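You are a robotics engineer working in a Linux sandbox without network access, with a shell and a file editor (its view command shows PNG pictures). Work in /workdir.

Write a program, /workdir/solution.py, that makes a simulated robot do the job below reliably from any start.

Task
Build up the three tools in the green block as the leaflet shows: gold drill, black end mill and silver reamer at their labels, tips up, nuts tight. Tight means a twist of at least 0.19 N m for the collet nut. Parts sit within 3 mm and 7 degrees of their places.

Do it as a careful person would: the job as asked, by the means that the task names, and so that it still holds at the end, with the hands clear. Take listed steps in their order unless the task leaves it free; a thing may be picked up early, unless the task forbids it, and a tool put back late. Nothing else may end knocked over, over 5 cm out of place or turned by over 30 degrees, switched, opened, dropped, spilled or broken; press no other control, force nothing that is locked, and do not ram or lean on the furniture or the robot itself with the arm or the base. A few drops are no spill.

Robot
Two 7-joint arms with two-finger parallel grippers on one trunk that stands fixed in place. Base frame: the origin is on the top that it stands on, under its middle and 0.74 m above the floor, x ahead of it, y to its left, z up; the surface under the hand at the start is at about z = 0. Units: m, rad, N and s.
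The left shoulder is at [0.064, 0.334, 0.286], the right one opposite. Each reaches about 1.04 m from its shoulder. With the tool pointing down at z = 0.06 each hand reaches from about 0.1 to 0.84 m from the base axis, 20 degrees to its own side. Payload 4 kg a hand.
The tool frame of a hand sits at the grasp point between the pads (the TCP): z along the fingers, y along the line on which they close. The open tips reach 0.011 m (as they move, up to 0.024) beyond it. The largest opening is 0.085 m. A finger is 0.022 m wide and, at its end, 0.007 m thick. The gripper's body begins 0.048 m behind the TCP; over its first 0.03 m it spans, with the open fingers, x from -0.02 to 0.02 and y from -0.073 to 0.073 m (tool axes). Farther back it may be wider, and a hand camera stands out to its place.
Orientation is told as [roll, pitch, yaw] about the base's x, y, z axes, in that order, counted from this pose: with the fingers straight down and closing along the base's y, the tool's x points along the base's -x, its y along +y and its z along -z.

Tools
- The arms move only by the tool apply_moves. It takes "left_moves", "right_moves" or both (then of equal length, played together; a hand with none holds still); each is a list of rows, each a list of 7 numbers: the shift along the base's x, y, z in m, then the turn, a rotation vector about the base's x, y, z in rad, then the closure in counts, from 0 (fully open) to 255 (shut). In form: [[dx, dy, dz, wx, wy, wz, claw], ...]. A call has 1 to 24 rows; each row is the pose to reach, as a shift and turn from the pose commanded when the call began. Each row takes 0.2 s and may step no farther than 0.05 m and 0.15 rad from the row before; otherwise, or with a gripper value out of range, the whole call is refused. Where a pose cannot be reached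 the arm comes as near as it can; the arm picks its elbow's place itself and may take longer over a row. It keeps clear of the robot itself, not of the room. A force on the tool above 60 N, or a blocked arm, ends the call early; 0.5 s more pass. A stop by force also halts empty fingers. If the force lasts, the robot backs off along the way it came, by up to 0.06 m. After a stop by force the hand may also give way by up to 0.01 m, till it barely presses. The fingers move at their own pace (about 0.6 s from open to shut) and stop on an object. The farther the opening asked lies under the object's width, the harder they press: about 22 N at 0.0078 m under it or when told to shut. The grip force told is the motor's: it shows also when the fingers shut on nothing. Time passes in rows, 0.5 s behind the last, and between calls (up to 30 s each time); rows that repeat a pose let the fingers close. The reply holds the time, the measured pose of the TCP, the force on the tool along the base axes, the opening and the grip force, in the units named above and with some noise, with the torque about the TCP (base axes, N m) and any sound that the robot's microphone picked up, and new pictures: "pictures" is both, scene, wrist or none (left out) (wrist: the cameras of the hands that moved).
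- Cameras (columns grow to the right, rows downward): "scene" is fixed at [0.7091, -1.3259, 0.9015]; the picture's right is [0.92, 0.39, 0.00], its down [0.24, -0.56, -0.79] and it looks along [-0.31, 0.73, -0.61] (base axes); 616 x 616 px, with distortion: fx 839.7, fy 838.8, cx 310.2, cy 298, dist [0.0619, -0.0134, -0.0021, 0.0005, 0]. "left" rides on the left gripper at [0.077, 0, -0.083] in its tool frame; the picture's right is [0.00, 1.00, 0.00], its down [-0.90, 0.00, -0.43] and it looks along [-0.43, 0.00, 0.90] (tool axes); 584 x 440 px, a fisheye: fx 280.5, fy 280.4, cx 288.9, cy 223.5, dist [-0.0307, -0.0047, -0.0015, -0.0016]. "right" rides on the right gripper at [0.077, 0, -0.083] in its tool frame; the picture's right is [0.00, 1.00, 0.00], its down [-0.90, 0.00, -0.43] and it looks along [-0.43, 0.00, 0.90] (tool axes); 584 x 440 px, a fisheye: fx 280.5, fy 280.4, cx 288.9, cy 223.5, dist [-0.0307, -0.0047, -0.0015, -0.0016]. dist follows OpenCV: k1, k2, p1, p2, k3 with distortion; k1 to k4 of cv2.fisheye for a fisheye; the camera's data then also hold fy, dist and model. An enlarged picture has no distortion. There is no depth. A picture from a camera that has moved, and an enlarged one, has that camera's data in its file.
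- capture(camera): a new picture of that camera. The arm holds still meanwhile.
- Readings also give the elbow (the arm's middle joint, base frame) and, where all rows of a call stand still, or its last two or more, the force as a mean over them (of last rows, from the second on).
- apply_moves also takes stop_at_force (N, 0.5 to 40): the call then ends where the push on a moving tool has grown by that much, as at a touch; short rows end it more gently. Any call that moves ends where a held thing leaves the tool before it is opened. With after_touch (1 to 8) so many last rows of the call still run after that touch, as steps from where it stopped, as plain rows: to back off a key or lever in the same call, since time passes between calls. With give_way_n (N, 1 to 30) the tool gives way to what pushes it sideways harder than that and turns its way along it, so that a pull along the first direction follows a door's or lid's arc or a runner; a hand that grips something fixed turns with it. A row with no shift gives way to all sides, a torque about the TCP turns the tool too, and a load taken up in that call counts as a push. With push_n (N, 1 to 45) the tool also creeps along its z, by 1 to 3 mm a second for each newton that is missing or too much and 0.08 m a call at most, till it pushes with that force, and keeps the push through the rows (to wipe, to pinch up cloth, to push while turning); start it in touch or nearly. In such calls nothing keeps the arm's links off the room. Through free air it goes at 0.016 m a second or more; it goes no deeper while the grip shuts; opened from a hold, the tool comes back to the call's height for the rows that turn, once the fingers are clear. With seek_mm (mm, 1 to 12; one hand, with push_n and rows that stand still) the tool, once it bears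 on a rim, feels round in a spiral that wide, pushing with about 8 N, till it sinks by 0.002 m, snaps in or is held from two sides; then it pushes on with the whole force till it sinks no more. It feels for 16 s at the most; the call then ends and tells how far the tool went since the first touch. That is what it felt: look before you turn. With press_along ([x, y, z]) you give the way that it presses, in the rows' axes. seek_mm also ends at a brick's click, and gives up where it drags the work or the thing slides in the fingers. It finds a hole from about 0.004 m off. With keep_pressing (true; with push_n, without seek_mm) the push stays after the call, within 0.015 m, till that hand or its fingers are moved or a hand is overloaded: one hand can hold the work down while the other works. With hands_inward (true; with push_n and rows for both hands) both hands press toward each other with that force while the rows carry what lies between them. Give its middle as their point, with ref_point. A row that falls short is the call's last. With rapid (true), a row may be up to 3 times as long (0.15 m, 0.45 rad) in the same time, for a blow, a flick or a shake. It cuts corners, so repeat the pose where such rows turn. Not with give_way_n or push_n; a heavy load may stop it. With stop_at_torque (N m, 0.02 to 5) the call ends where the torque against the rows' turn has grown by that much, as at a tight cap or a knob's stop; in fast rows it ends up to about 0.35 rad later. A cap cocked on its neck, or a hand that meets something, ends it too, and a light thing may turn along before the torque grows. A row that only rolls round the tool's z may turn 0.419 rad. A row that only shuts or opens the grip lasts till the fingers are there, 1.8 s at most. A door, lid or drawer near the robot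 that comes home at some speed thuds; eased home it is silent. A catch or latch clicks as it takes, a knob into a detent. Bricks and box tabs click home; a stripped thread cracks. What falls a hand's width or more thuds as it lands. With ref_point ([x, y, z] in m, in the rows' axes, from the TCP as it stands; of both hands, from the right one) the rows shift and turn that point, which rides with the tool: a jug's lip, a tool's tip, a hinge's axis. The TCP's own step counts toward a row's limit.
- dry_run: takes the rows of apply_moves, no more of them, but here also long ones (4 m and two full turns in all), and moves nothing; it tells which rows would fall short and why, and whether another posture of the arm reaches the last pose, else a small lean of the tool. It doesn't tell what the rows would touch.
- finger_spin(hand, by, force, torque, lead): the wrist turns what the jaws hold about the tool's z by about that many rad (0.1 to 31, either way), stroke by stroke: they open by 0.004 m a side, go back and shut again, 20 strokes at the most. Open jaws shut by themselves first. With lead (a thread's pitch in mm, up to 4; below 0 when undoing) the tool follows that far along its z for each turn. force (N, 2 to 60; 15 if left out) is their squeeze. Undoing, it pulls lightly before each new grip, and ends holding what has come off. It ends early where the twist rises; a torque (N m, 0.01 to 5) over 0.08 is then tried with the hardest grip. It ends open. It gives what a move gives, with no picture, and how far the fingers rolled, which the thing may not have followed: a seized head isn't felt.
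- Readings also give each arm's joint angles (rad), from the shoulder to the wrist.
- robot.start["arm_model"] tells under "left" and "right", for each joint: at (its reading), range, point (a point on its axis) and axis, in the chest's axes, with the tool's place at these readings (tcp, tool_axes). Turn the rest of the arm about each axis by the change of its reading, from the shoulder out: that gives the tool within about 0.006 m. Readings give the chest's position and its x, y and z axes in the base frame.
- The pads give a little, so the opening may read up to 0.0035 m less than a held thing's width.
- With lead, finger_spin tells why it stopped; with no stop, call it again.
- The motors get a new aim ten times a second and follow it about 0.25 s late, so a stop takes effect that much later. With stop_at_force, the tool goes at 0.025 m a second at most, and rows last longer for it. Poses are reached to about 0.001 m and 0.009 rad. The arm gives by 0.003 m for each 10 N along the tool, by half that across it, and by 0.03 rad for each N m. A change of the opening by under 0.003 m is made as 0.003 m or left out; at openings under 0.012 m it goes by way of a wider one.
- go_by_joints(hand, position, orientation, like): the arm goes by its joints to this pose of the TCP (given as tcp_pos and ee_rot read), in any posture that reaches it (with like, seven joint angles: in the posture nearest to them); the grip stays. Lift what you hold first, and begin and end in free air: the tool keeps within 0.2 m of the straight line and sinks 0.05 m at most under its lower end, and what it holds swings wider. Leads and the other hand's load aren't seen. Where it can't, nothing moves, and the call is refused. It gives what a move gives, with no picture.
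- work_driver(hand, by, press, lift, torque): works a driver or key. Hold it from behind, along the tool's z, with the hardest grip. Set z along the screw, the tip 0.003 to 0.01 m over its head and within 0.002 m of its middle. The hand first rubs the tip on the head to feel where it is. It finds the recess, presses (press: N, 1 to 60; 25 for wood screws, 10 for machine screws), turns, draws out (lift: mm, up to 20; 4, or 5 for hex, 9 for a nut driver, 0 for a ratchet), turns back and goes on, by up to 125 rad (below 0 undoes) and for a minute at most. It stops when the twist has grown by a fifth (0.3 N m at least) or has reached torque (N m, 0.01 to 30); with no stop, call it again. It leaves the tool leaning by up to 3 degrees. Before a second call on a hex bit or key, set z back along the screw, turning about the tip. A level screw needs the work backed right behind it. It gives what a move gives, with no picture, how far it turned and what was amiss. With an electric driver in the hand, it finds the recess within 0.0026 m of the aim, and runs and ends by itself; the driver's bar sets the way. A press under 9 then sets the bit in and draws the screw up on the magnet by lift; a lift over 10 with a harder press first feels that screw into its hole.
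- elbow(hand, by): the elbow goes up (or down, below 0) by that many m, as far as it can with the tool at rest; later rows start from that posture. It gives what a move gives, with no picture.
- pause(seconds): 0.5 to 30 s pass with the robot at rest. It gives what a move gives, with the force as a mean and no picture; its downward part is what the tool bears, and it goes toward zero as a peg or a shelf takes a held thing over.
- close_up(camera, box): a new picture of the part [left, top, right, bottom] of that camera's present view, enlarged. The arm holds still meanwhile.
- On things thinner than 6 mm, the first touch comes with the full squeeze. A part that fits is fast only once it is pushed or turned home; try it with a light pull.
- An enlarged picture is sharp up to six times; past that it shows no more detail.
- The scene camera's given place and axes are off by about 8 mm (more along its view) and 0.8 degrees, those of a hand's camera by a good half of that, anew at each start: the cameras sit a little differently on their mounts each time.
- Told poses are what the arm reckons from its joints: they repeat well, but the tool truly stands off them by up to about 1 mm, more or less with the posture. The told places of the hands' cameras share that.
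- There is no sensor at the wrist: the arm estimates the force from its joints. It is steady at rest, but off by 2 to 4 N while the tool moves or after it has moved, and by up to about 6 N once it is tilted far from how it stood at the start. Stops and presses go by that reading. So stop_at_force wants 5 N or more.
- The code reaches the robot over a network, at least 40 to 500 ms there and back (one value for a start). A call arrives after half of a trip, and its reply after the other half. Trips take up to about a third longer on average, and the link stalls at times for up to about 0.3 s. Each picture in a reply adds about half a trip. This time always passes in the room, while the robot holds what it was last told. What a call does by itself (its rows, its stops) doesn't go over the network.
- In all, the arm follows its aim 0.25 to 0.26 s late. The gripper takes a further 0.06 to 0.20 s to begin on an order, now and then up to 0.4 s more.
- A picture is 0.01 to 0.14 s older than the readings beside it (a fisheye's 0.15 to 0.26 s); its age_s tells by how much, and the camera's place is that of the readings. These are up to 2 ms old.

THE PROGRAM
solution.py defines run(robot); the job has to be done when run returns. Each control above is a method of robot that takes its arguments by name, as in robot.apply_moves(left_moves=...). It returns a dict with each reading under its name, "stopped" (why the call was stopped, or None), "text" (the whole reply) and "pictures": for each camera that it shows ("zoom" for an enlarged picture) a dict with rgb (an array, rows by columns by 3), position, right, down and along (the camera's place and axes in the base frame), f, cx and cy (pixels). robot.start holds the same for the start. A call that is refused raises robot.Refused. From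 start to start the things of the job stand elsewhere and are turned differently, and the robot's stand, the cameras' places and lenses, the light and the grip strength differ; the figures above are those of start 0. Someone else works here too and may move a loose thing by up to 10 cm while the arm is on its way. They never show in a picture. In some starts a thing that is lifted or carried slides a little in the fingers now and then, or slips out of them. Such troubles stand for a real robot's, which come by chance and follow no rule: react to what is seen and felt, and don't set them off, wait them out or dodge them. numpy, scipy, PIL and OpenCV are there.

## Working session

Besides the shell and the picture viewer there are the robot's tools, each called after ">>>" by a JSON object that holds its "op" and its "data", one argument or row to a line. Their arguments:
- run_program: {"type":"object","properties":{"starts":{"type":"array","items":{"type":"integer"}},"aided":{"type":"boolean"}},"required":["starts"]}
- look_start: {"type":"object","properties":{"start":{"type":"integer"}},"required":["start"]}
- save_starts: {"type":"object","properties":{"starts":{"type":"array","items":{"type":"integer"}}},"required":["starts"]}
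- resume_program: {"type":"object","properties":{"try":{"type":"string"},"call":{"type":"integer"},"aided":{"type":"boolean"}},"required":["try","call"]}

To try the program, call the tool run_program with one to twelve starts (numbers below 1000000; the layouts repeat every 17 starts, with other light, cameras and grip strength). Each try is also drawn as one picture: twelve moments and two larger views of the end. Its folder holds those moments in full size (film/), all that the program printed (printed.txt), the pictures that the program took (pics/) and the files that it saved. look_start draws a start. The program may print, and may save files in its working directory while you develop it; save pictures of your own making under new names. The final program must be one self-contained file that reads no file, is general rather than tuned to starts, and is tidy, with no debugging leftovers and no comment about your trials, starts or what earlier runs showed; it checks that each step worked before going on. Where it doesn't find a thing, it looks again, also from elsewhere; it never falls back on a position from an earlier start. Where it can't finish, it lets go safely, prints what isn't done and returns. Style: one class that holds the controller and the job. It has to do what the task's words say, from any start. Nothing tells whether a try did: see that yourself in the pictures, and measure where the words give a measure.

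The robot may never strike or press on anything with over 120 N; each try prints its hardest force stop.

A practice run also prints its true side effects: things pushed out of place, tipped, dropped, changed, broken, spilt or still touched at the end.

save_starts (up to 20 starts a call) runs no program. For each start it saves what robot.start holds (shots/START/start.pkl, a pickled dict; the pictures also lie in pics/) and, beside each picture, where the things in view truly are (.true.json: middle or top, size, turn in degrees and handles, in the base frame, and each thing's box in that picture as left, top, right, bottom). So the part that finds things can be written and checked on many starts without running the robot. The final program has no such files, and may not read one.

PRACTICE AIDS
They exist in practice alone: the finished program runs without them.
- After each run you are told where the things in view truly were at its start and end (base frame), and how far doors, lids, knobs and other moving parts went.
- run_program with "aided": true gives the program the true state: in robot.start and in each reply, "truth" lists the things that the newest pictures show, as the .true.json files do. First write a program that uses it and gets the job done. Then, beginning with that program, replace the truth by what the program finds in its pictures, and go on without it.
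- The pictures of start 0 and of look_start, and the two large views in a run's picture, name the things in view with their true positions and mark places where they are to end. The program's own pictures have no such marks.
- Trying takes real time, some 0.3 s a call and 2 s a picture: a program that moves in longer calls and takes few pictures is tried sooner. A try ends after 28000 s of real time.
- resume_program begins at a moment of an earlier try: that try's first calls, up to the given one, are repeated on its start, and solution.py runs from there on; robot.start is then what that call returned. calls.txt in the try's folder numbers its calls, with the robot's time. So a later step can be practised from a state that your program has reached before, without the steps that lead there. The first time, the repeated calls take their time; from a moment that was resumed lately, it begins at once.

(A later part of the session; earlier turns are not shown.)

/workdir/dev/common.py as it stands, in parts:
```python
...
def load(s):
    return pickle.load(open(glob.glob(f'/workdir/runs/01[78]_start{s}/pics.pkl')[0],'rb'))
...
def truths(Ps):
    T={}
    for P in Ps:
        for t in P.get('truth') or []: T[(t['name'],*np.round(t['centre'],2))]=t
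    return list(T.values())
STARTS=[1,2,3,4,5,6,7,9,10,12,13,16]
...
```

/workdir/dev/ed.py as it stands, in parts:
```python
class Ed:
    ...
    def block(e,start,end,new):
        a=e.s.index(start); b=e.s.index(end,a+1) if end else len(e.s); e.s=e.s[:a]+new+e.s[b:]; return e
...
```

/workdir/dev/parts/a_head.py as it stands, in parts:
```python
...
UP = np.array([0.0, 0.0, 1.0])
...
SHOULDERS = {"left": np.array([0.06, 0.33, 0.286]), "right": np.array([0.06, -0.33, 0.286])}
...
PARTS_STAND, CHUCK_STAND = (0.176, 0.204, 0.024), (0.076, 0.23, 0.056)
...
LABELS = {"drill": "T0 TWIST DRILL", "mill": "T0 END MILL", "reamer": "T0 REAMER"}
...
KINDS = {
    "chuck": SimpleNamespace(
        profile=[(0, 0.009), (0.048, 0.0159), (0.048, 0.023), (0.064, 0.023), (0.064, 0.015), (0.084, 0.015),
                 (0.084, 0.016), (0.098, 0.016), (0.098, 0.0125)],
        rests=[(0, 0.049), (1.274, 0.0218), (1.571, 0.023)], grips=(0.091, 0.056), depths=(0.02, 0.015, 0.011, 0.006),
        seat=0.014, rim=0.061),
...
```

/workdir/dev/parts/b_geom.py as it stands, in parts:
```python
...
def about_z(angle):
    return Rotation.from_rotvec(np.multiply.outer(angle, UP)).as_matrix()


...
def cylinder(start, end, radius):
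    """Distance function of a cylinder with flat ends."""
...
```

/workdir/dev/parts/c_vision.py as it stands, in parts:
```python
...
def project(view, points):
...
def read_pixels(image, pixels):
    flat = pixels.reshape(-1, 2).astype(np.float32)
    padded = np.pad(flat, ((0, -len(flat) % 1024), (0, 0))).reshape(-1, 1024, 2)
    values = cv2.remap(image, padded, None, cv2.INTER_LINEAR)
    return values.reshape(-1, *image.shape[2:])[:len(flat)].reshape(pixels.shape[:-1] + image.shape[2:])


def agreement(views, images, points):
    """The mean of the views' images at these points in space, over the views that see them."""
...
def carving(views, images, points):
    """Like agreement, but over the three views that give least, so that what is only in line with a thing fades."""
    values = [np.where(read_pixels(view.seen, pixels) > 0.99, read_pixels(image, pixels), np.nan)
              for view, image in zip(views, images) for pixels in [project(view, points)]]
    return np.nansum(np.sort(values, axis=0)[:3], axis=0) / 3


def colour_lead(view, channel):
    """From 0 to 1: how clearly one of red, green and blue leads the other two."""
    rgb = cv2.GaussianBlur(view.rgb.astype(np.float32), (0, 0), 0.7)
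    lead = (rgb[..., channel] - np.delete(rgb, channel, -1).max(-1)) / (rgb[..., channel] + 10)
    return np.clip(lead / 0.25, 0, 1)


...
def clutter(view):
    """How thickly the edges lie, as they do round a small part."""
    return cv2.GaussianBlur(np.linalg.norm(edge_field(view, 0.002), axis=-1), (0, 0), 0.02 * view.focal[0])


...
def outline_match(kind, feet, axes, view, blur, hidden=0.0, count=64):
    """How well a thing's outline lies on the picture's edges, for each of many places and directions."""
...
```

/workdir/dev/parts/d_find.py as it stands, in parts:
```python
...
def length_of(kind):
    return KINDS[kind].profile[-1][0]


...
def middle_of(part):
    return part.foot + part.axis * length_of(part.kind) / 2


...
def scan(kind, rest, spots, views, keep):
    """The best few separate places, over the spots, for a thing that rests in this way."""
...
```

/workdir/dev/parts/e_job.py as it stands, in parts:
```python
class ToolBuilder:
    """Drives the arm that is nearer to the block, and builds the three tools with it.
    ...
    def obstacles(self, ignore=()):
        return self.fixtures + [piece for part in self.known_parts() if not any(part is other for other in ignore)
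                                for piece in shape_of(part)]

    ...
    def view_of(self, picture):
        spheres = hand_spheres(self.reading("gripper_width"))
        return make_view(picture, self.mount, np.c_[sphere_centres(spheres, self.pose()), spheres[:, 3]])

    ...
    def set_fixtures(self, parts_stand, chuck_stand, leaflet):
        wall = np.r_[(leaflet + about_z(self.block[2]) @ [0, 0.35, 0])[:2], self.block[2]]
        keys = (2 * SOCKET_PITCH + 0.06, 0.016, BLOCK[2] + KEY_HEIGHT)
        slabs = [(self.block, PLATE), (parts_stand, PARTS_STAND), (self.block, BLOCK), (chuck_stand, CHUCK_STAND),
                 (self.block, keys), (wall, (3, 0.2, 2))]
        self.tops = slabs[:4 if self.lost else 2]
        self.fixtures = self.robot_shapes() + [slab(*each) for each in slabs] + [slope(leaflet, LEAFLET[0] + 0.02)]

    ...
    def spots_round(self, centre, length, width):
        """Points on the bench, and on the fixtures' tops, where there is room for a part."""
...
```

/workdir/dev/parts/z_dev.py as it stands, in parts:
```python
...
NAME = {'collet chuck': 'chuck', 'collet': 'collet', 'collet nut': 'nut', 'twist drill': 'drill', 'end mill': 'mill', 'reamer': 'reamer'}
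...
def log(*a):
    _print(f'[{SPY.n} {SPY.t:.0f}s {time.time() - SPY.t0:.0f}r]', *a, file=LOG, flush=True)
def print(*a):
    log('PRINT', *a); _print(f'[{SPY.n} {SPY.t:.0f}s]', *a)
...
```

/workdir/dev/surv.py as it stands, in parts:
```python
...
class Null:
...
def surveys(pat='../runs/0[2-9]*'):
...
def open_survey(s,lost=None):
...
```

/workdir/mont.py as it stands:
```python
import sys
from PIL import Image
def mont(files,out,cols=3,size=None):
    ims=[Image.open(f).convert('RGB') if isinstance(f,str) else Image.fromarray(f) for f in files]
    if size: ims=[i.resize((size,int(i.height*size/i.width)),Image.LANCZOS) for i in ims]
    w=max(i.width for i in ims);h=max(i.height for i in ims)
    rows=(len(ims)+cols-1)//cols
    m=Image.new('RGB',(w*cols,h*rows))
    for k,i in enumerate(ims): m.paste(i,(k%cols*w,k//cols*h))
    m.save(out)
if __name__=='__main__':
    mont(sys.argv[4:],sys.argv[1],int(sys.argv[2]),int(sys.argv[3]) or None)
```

View /tmp/a.png

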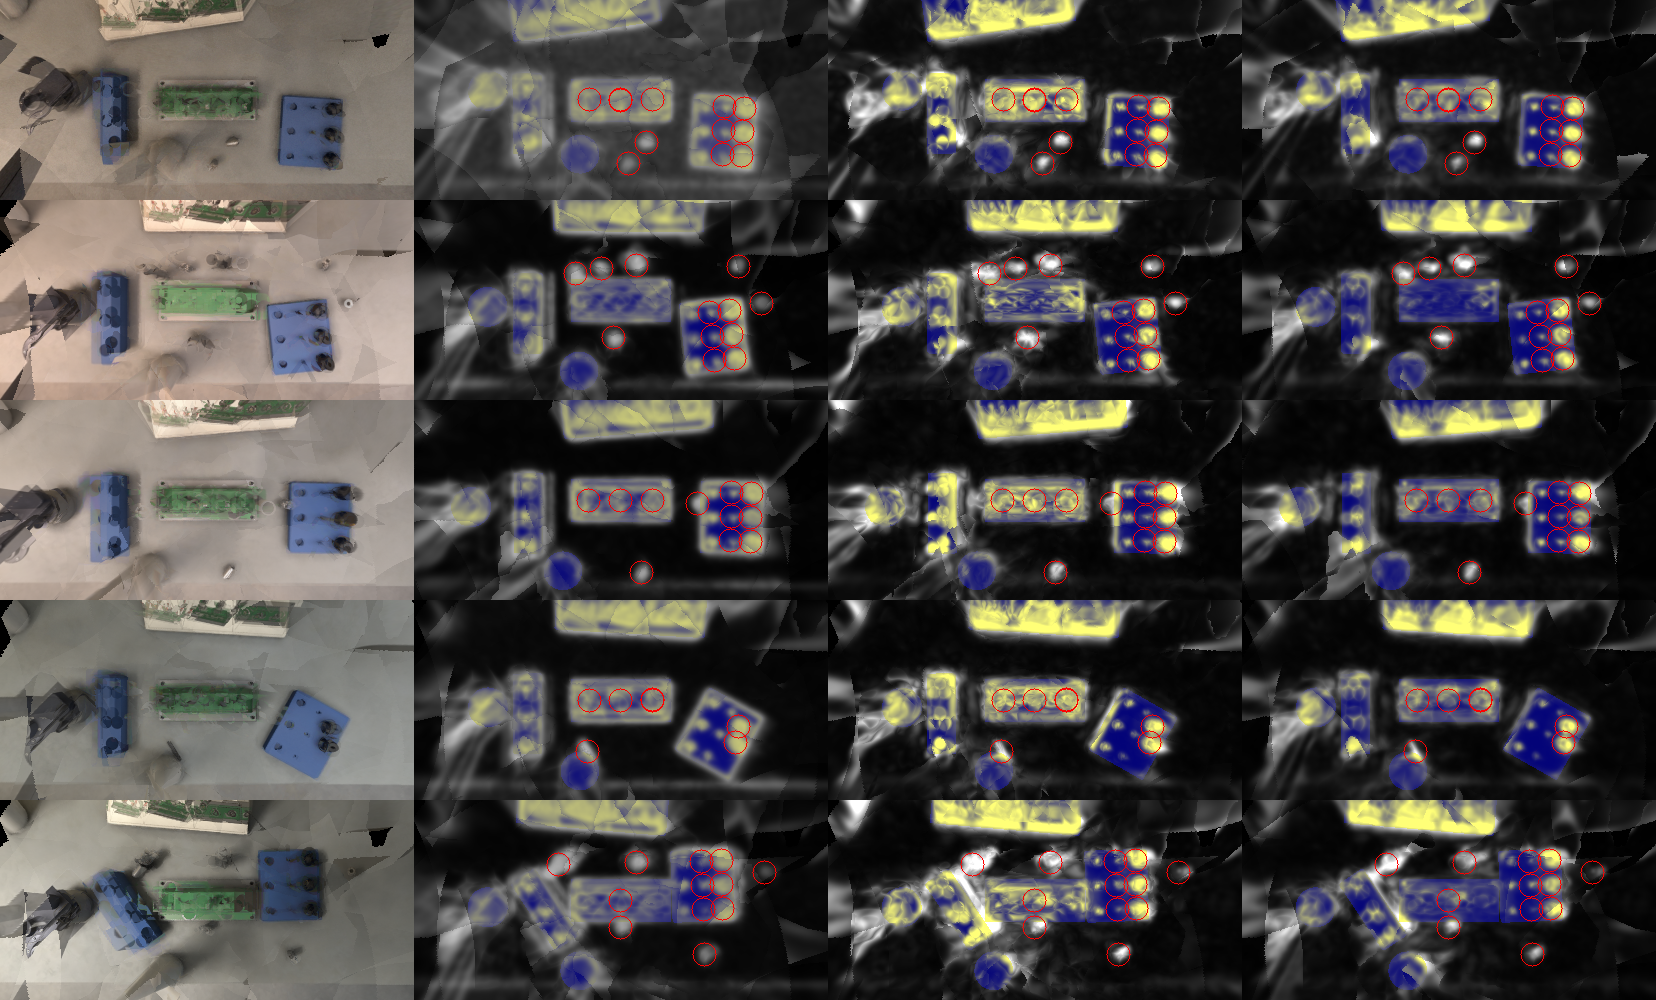

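```bash
cd /workdir/dev && cat > r3.py <<'E'
from surv import *
import warnings; warnings.simplefilter('ignore')
def oddness(view,k=51,cap=.35,bl=.015):
    image=np.log(cv2.GaussianBlur(view.rgb,(0,0),0.7)+np.float32(20))-np.log(cv2.medianBlur(view.rgb,k)+np.float32(20))
    return cv2.GaussianBlur(np.minimum(np.abs(image.mean(-1)),cap)*(1-np.maximum(colour_lead(view,1),colour_lead(view,2))*SUP),(0,0),bl*view.focal[0])
def cases():
    for s in surveys():
        if '024_start2' in s.d and s.n>400 or len(s.fs)<3: continue
        J,V,T=open_survey(s,lost=True); yield f'{s.d[8:]}:{s.n}',J,V,T
    cal=pickle.load(open('cal.pkl','rb')); fix=pickle.load(open('fix.pkl','rb'))
    for s in STARTS:
        Ps=load(s); V=[view_of(P,cal[s][3:]) for P in Ps if P.get('model')=='fisheye' and 'pose' in P][:7]
        J=ToolBuilder(Null()); J.readings=pickle.load(open(f'/workdir/shots/{s}/start.pkl','rb')); J.block=cal[s][:3]; J.hand='left' if J.block[1]>0 else 'right'; J.shoulder=SHOULDERS[J.hand]
        F=fix[s]; J.set_fixtures(F['collet stand'],F['blue holder stand'],F['leaflet']); yield f'L{s}',J,V,[t for t in truths(Ps) if t['name'] in NAME]
def approx(t):
    k=NAME[t['name']]; c=np.array(t['centre'])
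    if t['tilt']>5: return cylinder(c*[1,1,0],c*[1,1,0]+.04*UP,length_of(k)/2*.8)
    return cylinder(c-length_of(k)/2*UP,c+length_of(k)/2*UP,max(r for _,r in KINDS[k].profile))
if __name__=='__main__':
  R={}
  for name,J,V,T in cases():
    spots=J.spots_round(J.block,1.2,0.56)+0.012*UP
    dfix=np.min([d(spots) for d in J.obstacles()],0); D=np.array([approx(t)(spots) for t in T])
    line=name
    for tag,SUP,k,cap,bl,pen in (('clut',0,0,0,0,0),('odd',0,51,.35,.015,0),('sup',1,51,.35,.015,0),('sup2',1,51,.35,.015,1),('c2',1,51,.2,.015,1),('k31',1,31,.35,.015,1),('b10',1,51,.35,.01,1)):
        m=carving(V,[clutter(v) if tag=='clut' else oddness(v,k,cap,bl) for v in V],spots)
        if pen: m*=np.clip(dfix/0.025,0.3,1)
        free=D.min(0)>0.02; mm=np.where(free,m,0); false=[]
        for _ in range(15):
            i=mm.argmax(); false.append(mm[i]); mm[np.linalg.norm(spots-spots[i],axis=1)<.035]=0
        ranks=[]
        for t,d in zip(T,D):
            if t['centre'][2]<.03 or t['name']=='collet chuck' and t['centre'][2]<.055:
                near=np.linalg.norm((spots-t['centre'])[:,:2],axis=1)<.025
                ranks.append((int((np.array(false)>m[near].max(initial=0)).sum()),t['tilt']>5))
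        R.setdefault(tag,[]).extend(ranks); line+=f' | {tag} {max([r for r,_ in ranks],default=0)}'
    if 'sup2 0' not in line: print(line)
  for tag,r in R.items():
    r=np.array(r); print(tag,'standing',np.bincount(r[r[:,1]==0,0]),'lying',np.bincount(r[r[:,1]==1,0]))
E
time python3 r3.py
```

```text
023_start1:22 | clut 15 | odd 5 | sup 4 | sup2 5 | c2 6 | k31 2 | b10 6
023_start1:310 | clut 5 | odd 2 | sup 0 | sup2 2 | c2 4 | k31 0 | b10 1
023_start3:22 | clut 15 | odd 15 | sup 15 | sup2 11 | c2 9 | k31 8 | b10 9
024_start0:22 | clut 15 | odd 6 | sup 1 | sup2 6 | c2 4 | k31 5 | b10 6
024_start10:22 | clut 15 | odd 15 | sup 11 | sup2 4 | c2 3 | k31 5 | b10 5
024_start10:145 | clut 15 | odd 15 | sup 10 | sup2 2 | c2 3 | k31 2 | b10 4
024_start10:221 | clut 15 | odd 15 | sup 9 | sup2 2 | c2 4 | k31 2 | b10 4
024_start2:22 | clut 15 | odd 14 | sup 8 | sup2 1 | c2 0 | k31 0 | b10 1
024_start2:138 | clut 15 | odd 10 | sup 2 | sup2 2 | c2 2 | k31 1 | b10 3
024_start2:216 | clut 15 | odd 11 | sup 3 | sup2 2 | c2 2 | k31 2 | b10 2
024_start2:307 | clut 15 | odd 9 | sup 4 | sup2 4 | c2 3 | k31 1 | b10 4
024_start2:386 | clut 15 | odd 11 | sup 3 | sup2 1 | c2 1 | k31 1 | b10 3
024_start4:22 | clut 15 | odd 15 | sup 8 | sup2 5 | c2 5 | k31 4 | b10 4
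024_start5:22 | clut 15 | odd 10 | sup 9 | sup2 15 | c2 15 | k31 11 | b10 15
024_start6:22 | clut 15 | odd 14 | sup 7 | sup2 4 | c2 5 | k31 5 | b10 4
024_start6:87 | clut 15 | odd 15 | sup 11 | sup2 5 | c2 7 | k31 8 | b10 5
024_start7:22 | clut 15 | odd 15 | sup 15 | sup2 15 | c2 15 | k31 13 | b10 15
024_start9:22 | clut 15 | odd 14 | sup 8 | sup2 1 | c2 5 | k31 3 | b10 1
024_start9:119 | clut 15 | odd 15 | sup 15 | sup2 6 | c2 6 | k31 1 | b10 6
026_start11:22 | clut 15 | odd 7 | sup 4 | sup2 7 | c2 6 | k31 3 | b10 7
026_start11:188 | clut 15 | odd 5 | sup 1 | sup2 1 | c2 3 | k31 0 | b10 2
026_start14:22 | clut 15 | odd 15 | sup 15 | sup2 14 | c2 15 | k31 8 | b10 14
026_start15:22 | clut 15 | odd 6 | sup 7 | sup2 6 | c2 6 | k31 1 | b10 5
026_start15:112 | clut 15 | odd 15 | sup 11 | sup2 8 | c2 8 | k31 3 | b10 9
026_start15:169 | clut 15 | odd 14 | sup 12 | sup2 7 | c2 5 | k31 3 | b10 7
026_start15:295 | clut 15 | odd 11 | sup 12 | sup2 7 | c2 7 | k31 4 | b10 9
026_start15:452 | clut 15 | odd 5 | sup 4 | sup2 5 | c2 5 | k31 3 | b10 7
026_start21:22 | clut 15 | odd 12 | sup 4 | sup2 3 | c2 3 | k31 4 | b10 3
026_start21:337 | clut 15 | odd 15 | sup 9 | sup2 4 | c2 3 | k31 0 | b10 3
026_start21:473 | clut 15 | odd 15 | sup 15 | sup2 7 | c2 8 | k31 3 | b10 5
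026_start21:712 | clut 15 | odd 15 | sup 8 | sup2 3 | c2 3 | k31 1 | b10 3
026_start22:22 | clut 15 | odd 15 | sup 15 | sup2 15 | c2 15 | k31 15 | b10 15
026_start26:22 | clut 15 | odd 15 | sup 15 | sup2 8 | c2 7 | k31 8 | b10 8
026_start26:172 | clut 15 | odd 15 | sup 15 | sup2 15 | c2 15 | k31 15 | b10 15
026_start26:348 | clut 15 | odd 15 | sup 15 | sup2 10 | c2 7 | k31 5 | b10 10
026_start26:434 | clut 15 | odd 15 | sup 15 | sup2 15 | c2 15 | k31 15 | b10 15
026_start27:22 | clut 15 | odd 15 | sup 13 | sup2 5 | c2 5 | k31 2 | b10 8
026_start27:256 | clut 15 | odd 4 | sup 0 | sup2 5 | c2 4 | k31 2 | b10 6
026_start8:22 | clut 15 | odd 10 | sup 6 | sup2 4 | c2 6 | k31 3 | b10 3
L1 | clut 15 | odd 12 | sup 11 | sup2 5 | c2 3 | k31 2 | b10 8
L2 | clut 15 | odd 15 | sup 14 | sup2 3 | c2 2 | k31 3 | b10 2
L4 | clut 14 | odd 3 | sup 1 | sup2 1 | c2 1 | k31 4 | b10 1
L5 | clut 15 | odd 15 | sup 13 | sup2 15 | c2 15 | k31 15 | b10 15
L6 | clut 15 | odd 11 | sup 8 | sup2 6 | c2 6 | k31 8 | b10 5
L7 | clut 13 | odd 15 | sup 15 | sup2 14 | c2 13 | k31 7 | b10 15
L9 | clut 15 | odd 15 | sup 15 | sup2 5 | c2 4 | k31 10 | b10 6
L10 | clut 15 | odd 13 | sup 7 | sup2 3 | c2 2 | k31 5 | b10 3
L12 | clut 15 | odd 7 | sup 4 | sup2 5 | c2 6 | k31 3 | b10 8
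L13 | clut 15 | odd 15 | sup 15 | sup2 8 | c2 7 | k31 6 | b10 5
L16 | clut 15 | odd 15 | sup 15 | sup2 15 | c2 15 | k31 13 | b10 15
clut standing [  5   7   7  13   6  10  12   9  10   8   6   9   5   6   5 109] lying [5 3 5 7 1 3 0 2 1 0 0 0 0 0 0 5]
odd standing [24 21 24 20 21 17  9  9  4  4  7  8  6  2  9 42] lying [13  6  3  4  4  1  0  0  0  0  0  0  0  0  0  1]
sup standing [58 50 17 12 14 10  5  5  7  5  3  8  4  4  3 22] lying [21 10  0  0  0  0  0  0  0  0  0  0  0  0  0  1]
sup2 standing [87 38 24 16 14 14  7  7  4  2  1  2  1  0  2  8] lying [26  4  1  0  0  1]
c2 standing [87 43 21 22  6 11 11  8  5  2  0  0  1  1  0  9] lying [26  3  1  0  1  0  1]
k31 standing [94 33 35 25 11  9  3  2  6  0  2  1  0  2  0  4] lying [31  0  1]
b10 standing [87 36 18 17 19 11  8  7  5  6  2  0  1  0  1  9] lying [25  6  0  0  0  1]
real	2m47.767s
user	3m23.613s
sys	0m1.968s
```

```bash
cd /workdir/dev && cat > r4.py <<'E'
from r3 import *
import r3
r3.SUP=1
out=[]
part_i=int(sys.argv[1])
for ci,(name,J,V,T) in enumerate(cases()):
    if ci%2!=part_i: continue
    odd=[oddness(v,31) for v in V]; rec=dict(name=name,T=T,block=J.block,c=[])
    J.tops=J.tops[:2]
    J.fixtures+=[approx(t) for t in T if t['centre'][2]>.06]
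    spots0=J.spots_round(J.block,1.25,0.6)
    for kind in ('chuck','collet','nut','drill'):
        rest=KINDS[kind].rests[0]; spots=spots0[spots0[:,2]==PARTS_STAND[2]] if kind in LABELS else spots0
        for tag,im in (('odd',odd),):
            sp=spots[np.argsort(-agreement(V,im,spots+rest[1]*UP))[:15000]]
            for p in scan(kind,rest,sp,V,14):
                m=middle_of(p); per=[float(outline_match(kind,p.foot[None],p.axis[None],v,.002,p.hidden)[0]) for v in V]
                seen=[float(read_pixels(v.seen,project(v,m[None]))[0]) for v in V]
                o=[float(read_pixels(i,project(v,m[None]))[0]) for v,i in zip(V,odd)]
                true=[t for t in T if (NAME[t['name']]==kind or kind in LABELS and NAME[t['name']] in LABELS) and np.linalg.norm(m-t['centre'])<.012 and t['tilt']<5]
                rec['c'].append(dict(kind=kind,m=m,score=p.score,per=per,seen=seen,o=o,true=bool(true),dany=min(np.linalg.norm((m-t['centre'])[:2]) for t in T),d=min(d(m) for d in J.obstacles())))
    out.append(rec)
pickle.dump(out,open(f'/tmp/r4_{part_i}.pkl','wb'))
E
export OMP_NUM_THREADS=1; time (python3 r4.py 0 & python3 r4.py 1; wait)
```

```text
real	2m11.873s
user	4m5.809s
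sys	0m2.483s
```

```bash
cd /workdir/dev && cat > r5.py <<'E'
from common import *
R=sum([pickle.load(open(f'/tmp/r4_{i}.pkl','rb')) for i in (0,1)],[])
for r in R:
    for t in r['T']:
        k=NAME[t['name']]; k='drill' if k in LABELS else k
        if t['tilt']<5 and t['centre'][2]<.06:
            c=[c for c in r['c'] if c['kind']==k and c['true'] and np.linalg.norm(c['m']-t['centre'])<.012]
            q=(np.array(t['centre'])-r['block']*[1,1,0])@about_z(r['block'][2])
            if not c: print(r['name'],k,q.round(2),'MISSED')
            elif c[0]['score']<.3: print(r['name'],k,q.round(2),round(float(c[0]['score']),2),np.round(c[0]['per'],2),np.round(c[0]['seen']),np.round(c[0]['o'],2))
for k in ('chuck','collet','nut','drill'):
    C=[c for r in R for c in r['c'] if c['kind']==k]
    tr=np.array([c['score'] for c in C if c['true']]); fa=np.array([c['score'] for c in C if c['dany']>.035])
    print(k,np.percentile(tr,[0,2,10,50]).round(2),np.percentile(fa,[50,90,99,100]).round(2),len(tr),len(fa))
E
python3 r5.py | cut -c1-200
```

```text
024_start2:307 collet [ 0.4  -0.17  0.02] 0.26 [0.02 0.46 0.13 0.17 0.   0.   0.  ] [0. 1. 1. 1. 0. 0. 0.] [0.   0.18 0.2  0.19 0.   0.06 0.  ]
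024_start4:22 collet [0.27 0.13 0.02] 0.29 [0.   0.18 0.48 0.22 0.   0.01 0.  ] [0. 1. 1. 1. 0. 1. 0.] [0.27 0.13 0.22 0.15 0.18 0.03 0.1 ]
024_start7:22 collet [ 0.36 -0.21  0.02] 0.24 [0.   0.   0.   0.   0.16 0.34 0.21] [0. 0. 0. 0. 1. 1. 1.] [0.   0.19 0.   0.07 0.19 0.15 0.26]
024_start9:119 collet [0.43 0.08 0.02] 0.21 [0.47 0.   0.   0.16 0.   0.   0.01] [1. 0. 0. 1. 0. 0. 0.] [0.22 0.3  0.   0.21 0.19 0.18 0.  ]
026_start26:172 collet [0.43 0.08 0.02] MISSED
026_start26:434 collet [0.43 0.08 0.02] MISSED
L7 collet [ 0.36 -0.21  0.02] 0.21 [ 0.    0.   -0.    0.    0.13  0.35  0.14] [0. 0. 0. 0. 1. 1. 1.] [0.   0.01 0.01 0.18 0.18 0.16 0.25]
L13 collet [0.43 0.03 0.02] 0.28 [0.4  0.36 0.   0.09 0.   0.   0.  ] [1. 1. 0. 1. 0. 0. 0.] [0.28 0.13 0.   0.2  0.   0.   0.  ]
024_start2:216 collet [ 0.4  -0.17  0.02] 0.29 [ 0.42  0.39 -0.02  0.07  0.  ] [1. 1. 0. 1. 0.] [0.19 0.18 0.08 0.22 0.16]
024_start2:216 nut [ 0.42 -0.03  0.04] 0.15 [0.   0.03 0.44 0.   0.  ] [0. 0. 1. 0. 0.] [0.   0.   0.23 0.02 0.04]
024_start2:216 nut [0.39 0.04 0.04] MISSED
024_start2:216 nut [0.37 0.11 0.04] 0.25 [0.41 0.   0.33 0.   0.01] [1. 0. 1. 0. 0.] [0.05 0.   0.28 0.15 0.05]
024_start9:22 collet [0.43 0.08 0.02] 0.24 [ 0.43  0.08  0.    0.05  0.22  0.   -0.01] [1. 0. 0. 0. 1. 0. 0.] [0.24 0.2  0.   0.23 0.22 0.16 0.  ]
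026_start21:22 collet [0.27 0.13 0.02] 0.28 [0.04 0.23 0.43 0.19 0.   0.   0.  ] [0. 1. 1. 1. 0. 0. 0.] [0.23 0.14 0.24 0.16 0.16 0.03 0.07]
026_start26:22 collet [0.43 0.08 0.02] 0.21 [ 0.41  0.19  0.    0.03  0.    0.   -0.  ] [1. 1. 0. 0. 0. 0. 1.] [0.15 0.15 0.   0.13 0.05 0.   0.01]
026_start26:348 collet [0.43 0.08 0.02] 0.24 [ 0.31  0.25  0.    0.    0.18 -0.08 -0.  ] [1. 1. 0. 0. 1. 1. 0.] [0.17 0.14 0.   0.   0.11 0.17 0.03]
026_start8:22 collet [0.35 0.1  0.02] 0.25 [0.44 0.27 0.03 0.01 0.   0.   0.  ] [1. 1. 0. 0. 0. 0. 0.] [0.16 0.16 0.   0.   0.16 0.   0.13]
026_start8:22 collet [ 0.42 -0.01  0.02] 0.19 [0.46 0.02 0.   0.11 0.   0.   0.  ] [1. 0. 0. 1. 0. 0. 0.] [0.29 0.08 0.   0.19 0.21 0.   0.  ]
L9 collet [0.43 0.08 0.02] 0.26 [ 0.46  0.26  0.    0.05 -0.02  0.    0.  ] [1. 1. 0. 0. 1. 0. 0.] [0.28 0.18 0.   0.22 0.02 0.2  0.  ]
chuck [0.1  0.19 0.23 0.3 ] [0.07 0.11 0.15 0.21] 299 124
collet [0.19 0.21 0.29 0.43] [0.15 0.19 0.35 0.39] 139 280
nut [0.15 0.25 0.34 0.43] [0.19 0.27 0.51 0.56] 447 118
drill [0.1  0.17 0.25 0.51] [0.13 0.21 0.29 0.32] 228 251
```

```bash
cd /workdir/runs && for r in 013 014 015 016; do echo == $r; cut -c1-170 ${r}_start0/printed.txt | tail -22; done | head -100
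```

```text
== 013
free cw z 0.1262 yaw -2.6 Fz -1.2 Tz 0.07 w 0.0564 nut [-40.0] 
free ccw z 0.1261 yaw 8.9 Fz 1.0 Tz 0.27 w 0.0564 nut [-40.0] 
free ccw z 0.1257 yaw 20.1 Fz 0.2 Tz 0.15 w 0.0564 nut [-40.0] 
shut z 0.1318 yaw -133.4 Fz -1.8 Tz 0.11 w 0.0421 nut [-40.0] 
slip z 0.1316 yaw -144.6 Fz 0.3 Tz 0.34 w 0.0421 nut [-40.0] 
slip z 0.1317 yaw -156.1 Fz 0.4 Tz 0.29 w 0.0421 nut [-40.0] 
slip z 0.1321 yaw -167.7 Fz 0.9 Tz 0.31 w 0.0421 nut [-41.0] 
slip z 0.1324 yaw -178.9 Fz 1.0 Tz 0.33 w 0.0421 nut [-41.0] 
slip z 0.1318 yaw 169.6 Fz 1.0 Tz 0.37 w 0.0421 nut [-41.0] 
slip z 0.1316 yaw 158.2 Fz 1.0 Tz 0.36 w 0.0421 nut [-41.0] 
slip z 0.1314 yaw 146.8 Fz 1.5 Tz 0.4 w 0.0421 nut [-41.0] 
open z 0.1314 yaw 146.2 Fz 1.3 Tz 0.19 w 0.0564 nut [-40.0] 
shut z 0.1384 yaw 146.2 Fz -0.3 Tz 0.06 w 0.0421 nut [-40.0] 
slip z 0.1383 yaw 135.2 Fz -0.7 Tz 0.28 w 0.0421 nut [-41.0] 
slip z 0.1382 yaw 123.6 Fz 2.1 Tz 0.34 w 0.0421 nut [-41.0] 
slip z 0.1379 yaw 112.5 Fz -0.2 Tz 0.38 w 0.0421 nut [-41.0] 
slip z 0.1381 yaw 100.7 Fz -0.2 Tz 0.34 w 0.0421 nut [-41.0] 
slip z 0.138 yaw 89.4 Fz 1.2 Tz 0.37 w 0.0421 nut [-41.0] 
slip z 0.1379 yaw 77.7 Fz 0.3 Tz 0.32 w 0.0421 nut [-41.0] 
slip z 0.1381 yaw 66.5 Fz 1.5 Tz 0.25 w 0.0421 nut [-41.0] 
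open z 0.1391 yaw 65.9 Fz 1.0 Tz 0.09 w 0.0564 nut [-41.0] 
142.3205816745758
== 014
slip 0.3 z 0.1235 yaw 179.0 Fz 0.6 Tz 0.15 w 0.0421 21.5 nut [-45.0] stopped in row 5 (
  shut z 0.1234 yaw -175.2 Fz 0.9 Tz 0.07 w 0.0421 22.3 nut [-45.0] 
slip 0.35 z 0.1231 yaw 162.3 Fz 2.1 Tz 0.33 w 0.0421 21.8 nut [-45.0] 
  shut z 0.1233 yaw 167.7 Fz 0.4 Tz 0.23 w 0.0421 21.5 nut [-45.0] 
slip 0.4 z 0.1231 yaw 145.1 Fz 1.4 Tz 0.45 w 0.0421 22.3 nut [-45.0] 
  shut z 0.1235 yaw -158.0 Fz -0.3 Tz 0.03 w 0.0421 21.4 nut [-45.0] 
quick z 0.1226 yaw -174.9 Fz 0.9 Tz 0.26 w 0.0421 22.3 nut [-45.0] 
quick z 0.1226 yaw 168.0 Fz 1.1 Tz 0.21 w 0.0421 21.4 nut [-45.0] 
quick z 0.1236 yaw 150.7 Fz -0.4 Tz 0.45 w 0.0421 21.3 nut [-45.0] 
undo z 0.1236 yaw 153.3 Fz 0.2 Tz -0.14 w 0.0421 21.5 nut [-43.0] 
undo z 0.1236 yaw 156.6 Fz -0.9 Tz -0.14 w 0.0421 21.6 nut [-39.0] 
undo z 0.1236 yaw 160.7 Fz -1.1 Tz 0.25 w 0.0421 22.0 nut [-35.0] 
undo z 0.1236 yaw 163.7 Fz 1.0 Tz -0.08 w 0.0421 21.6 nut [-32.0] 
undo z 0.1236 yaw 167.3 Fz 0.6 Tz 0.06 w 0.0421 21.9 nut [-29.0] 
undo z 0.1236 yaw 170.5 Fz 0.5 Tz 0.03 w 0.0421 22.3 nut [-25.0] 
undo z 0.1237 yaw 174.3 Fz -0.9 Tz 0.07 w 0.0421 21.6 nut [-22.0] 
undo z 0.1237 yaw 177.7 Fz 0.2 Tz 0.14 w 0.0421 21.3 nut [-18.0] 
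undo z 0.1237 yaw -178.9 Fz 0.2 Tz 0.17 w 0.0421 22.1 nut [-15.0] 
undo z 0.1237 yaw -175.3 Fz -0.2 Tz 0.15 w 0.0421 22.1 nut [-11.0] 
undo z 0.1237 yaw -171.8 Fz 0.1 Tz 0.1 w 0.0421 21.8 nut [-8.0] 
undo z 0.1237 yaw -168.3 Fz -0.5 Tz 0.07 w 0.0421 21.1 nut [-4.0] 
142.00664019584656
== 015
above z 0.1525 yaw -101.8 Fz -0.9 Tz 0.11 w 0.0304 0.2 nut [-41.0]  
!! time: 182.2|tcp_pos: [0.2971, -0.2681, 0.1477]|ee_rot: [0.0, 0.007, -1.777]|ft_force: [0.0, -0.7, 2.9]|torque: [0.08, 0.0, 0.2]|gripper_width: 0.0304|gripper_force: 0.
touch z 0.1477 yaw -101.8 Fz 2.9 Tz 0.2 w 0.0304 0.0 nut [-41.0] stopped in row 4 ( 
push 20 z 0.1475 yaw -113.1 Fz 17.6 Tz 0.41 w 0.0312 1.6 nut [-43.0]  
push 20 z 0.1474 yaw -124.2 Fz 19.9 Tz 0.43 w 0.0317 2.2 nut [-44.0]  
push 20 z 0.1473 yaw -136.0 Fz 21.9 Tz 0.34 w 0.032 2.9 nut [-45.0]  
push 30 z 0.148 yaw -146.5 Fz 2.0 Tz 0.2 w 0.0299 0.2 nut [-45.0] stopped in row 4 ( 
push 30 z 0.1479 yaw -157.7 Fz 32.0 Tz 0.33 w 0.0231 5.2 nut [-45.0]  
push 30 z 0.1444 yaw -169.3 Fz 27.2 Tz 0.37 w 0.0387 9.2 nut [-45.0]  
push 40 z 0.1323 yaw 179.2 Fz 8.5 Tz 0.23 w 0.0595 1.8 nut [-45.0]  
push 40 z 0.1133 yaw 168.0 Fz 18.0 Tz 0.46 w 0.0879 0.0 nut [-45.0]  
push 40 z 0.1112 yaw 157.8 Fz 40.2 Tz 1.06 w 0.0884 0.1 nut [-45.0]  
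push 45 z 0.1107 yaw 147.0 Fz 45.2 Tz 1.27 w 0.0884 0.0 nut [-45.0]  
push 45 z 0.1099 yaw 134.6 Fz 41.6 Tz 1.3 w 0.0879 0.0 nut [-45.0]  
push 45 z 0.1096 yaw 123.3 Fz 44.4 Tz 1.19 w 0.0879 0.0 nut [-45.0]  
!! time: 203.7|tcp_pos: [0.304, -0.2787, 0.1129]|ee_rot: [0.012, 0.0, 2.152]|ft_force: [-1.5, -0.5, 10.4]|torque: [0.19, 0.08, 0.35]|gripper_width: 0.0879|gripper_force: 
more z 0.1129 yaw 123.3 Fz 10.4 Tz 0.35 w 0.0879 0.0 nut [-45.0] stopped in row 1 ( 
turn z 0.1135 yaw 106.7 Fz 14.7 Tz 0.49 w 0.0879 0.0 nut [-45.0]  
more z 0.1135 yaw 106.6 Fz 17.2 Tz 0.48 w 0.0879 0.1 nut [-45.0]  
turn z 0.1131 yaw 89.7 Fz 21.2 Tz 0.59 w 0.0879 0.0 nut [-45.0]  
up z 0.1291 yaw 88.9 Fz 9.0 Tz 0.11 w 0.0723 4.4 nut [-44.0]  
79.49681878089905
== 016
free z 0.1235 F [0.8, -1.9, -0.4] w 0.0564 0.1 mean 0.15 [(0.17, -44, -41), (0.15, -44, -41), (0.14, -44, -41), (0.0, -44, -41), (0.11, -44, -41), (0.27, -44, -41), (0.12
grip 0.138 z 0.1378 F [1.7, -0.4, 0.3] w 0.0421 21.5 mean 0.33 [(0.37, -46, -43), (0.25, -46, -43), (0.27, -46, -43), (0.4, -46, -43), (0.32, -46, -43), (0.37, -46, -43)]
grip 0.131 z 0.1302 F [1.6, 0.3, 1.1] w 0.0421 21.7 mean 0.358 [(0.38, -46, -43), (0.39, -46, -43), (0.36, -46, -43), (0.36, -46, -43), (0.33, -46, -43), (0.33, -46, -43)
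grip 0.126 z 0.126 F [0.7, -2.6, 2.1] w 0.0421 21.5 mean 0.402 [(0.43, -46, -43), (0.49, -46, -43), (0.41, -46, -43), (0.4, -46, -43), (0.38, -46, -43), (0.3, -46, -43)]
grip 0.122 z 0.122 F [-2.8, 0.3, 0.5] w 0.0421 21.2 mean 0.388 [(0.31, -46, -43), (0.34, -46, -45), (0.37, -46, -45), (0.43, -46, -45), (0.4, -46, -45), (0.48, -46, -45)]
grip 0.116 z 0.1157 F [1.1, -2.6, 1.1] w 0.0416 21.8 mean 0.442 [(0.42, -46, -45), (0.37, -46, -45), (0.42, -46, -45), (0.55, -46, -45), (0.49, -46, -45), (0.4, -46, -45)
side z 0.1262 F [-1.3, 0.5, 1.7] w 0.0421 22.2 mean 0.353 [(0.27, -46, -45), (0.29, -46, -45), (0.34, -46, -45), (0.48, -46, -45), (0.37, -46, -45), (0.37, -46, -45)]
!! time: 263.1|tcp_pos: [0.2967, -0.2684, 0.1481]|ee_rot: [0.002, 0.007, -1.985]|ft_force: [1.7, 0.0, 0.7]|torque: [0.09, 0.13, 0.19]|gripper_width: 0.0244|gripper_force:
press 20 z 0.148 F [-1.5, -2.7, 19.1] w 0.0252 1.5 mean 0.372 [(0.39, -46, -45), (0.44, -46, -45), (0.38, -46, -45), (0.28, -46, -45)]
press 26 z 0.1478 F [1.1, -3.2, 25.7] w 0.0265 3.1 mean 0.495 [(0.52, -46, -45), (0.48, -46, -45), (0.46, -46, -45), (0.52, -46, -45)]
!! time: 272.8|tcp_pos: [0.2963, -0.2689, 0.1591]|ee_rot: [0.002, 0.005, -2.779]|ft_force: [0.5, -1.5, 0.7]|torque: [0.2, -0.01, 0.11]|gripper_width: 0.0244|gripper_force
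free z 0.1588 F [-0.1, -2.6, -0.3] w 0.0244 0.0 mean 0.083 [(-0.02, -46, -45), (0.0, -46, -45), (0.1, -46, -45), (0.09, -46, -45), (0.18, -46, -45), (0.15, -46, -45)]
210.36486554145813
```

```bash
cd /workdir/runs && grep -l "16\.6" 01[78]*/printed.txt 0*/log.txt 2>/dev/null | head; for d in 017* 018*; do echo -n "$d: "; grep -iE "grip|shut" $d/printed.txt | head -2 | cut -c1-150 | tr '\n' ' '; echo; done; grep -h " w 0.0 " 02*/log.txt | awk '{for(i=1;i<NF;i++) if($i=="w") print $(i+2)}' | tr '\n' ' '
```

```text
018_start3/printed.txt
017_start1: 
017_start16: 
018_start10: grip 21.4 pics 34 140 
018_start12: grip 17.8 pics 34 128 
018_start13: grip 21.7 pics 33 143 
018_start2: grip 30.1 pics 34 130 
018_start3: grip 16.6 pics 35 132 
018_start4: grip 19.5 pics 34 117 
018_start5: grip 29.3 pics 34 153 
018_start6: grip 27.8 pics 34 138 
018_start7: grip 26.5 pics 32 127 
018_start9: grip 21.0 pics 33 127 
19.3 29.4 28.7 20.5 19.5 25.9 26.1 26.3 26.3 29.7 21.5 21.7 
```

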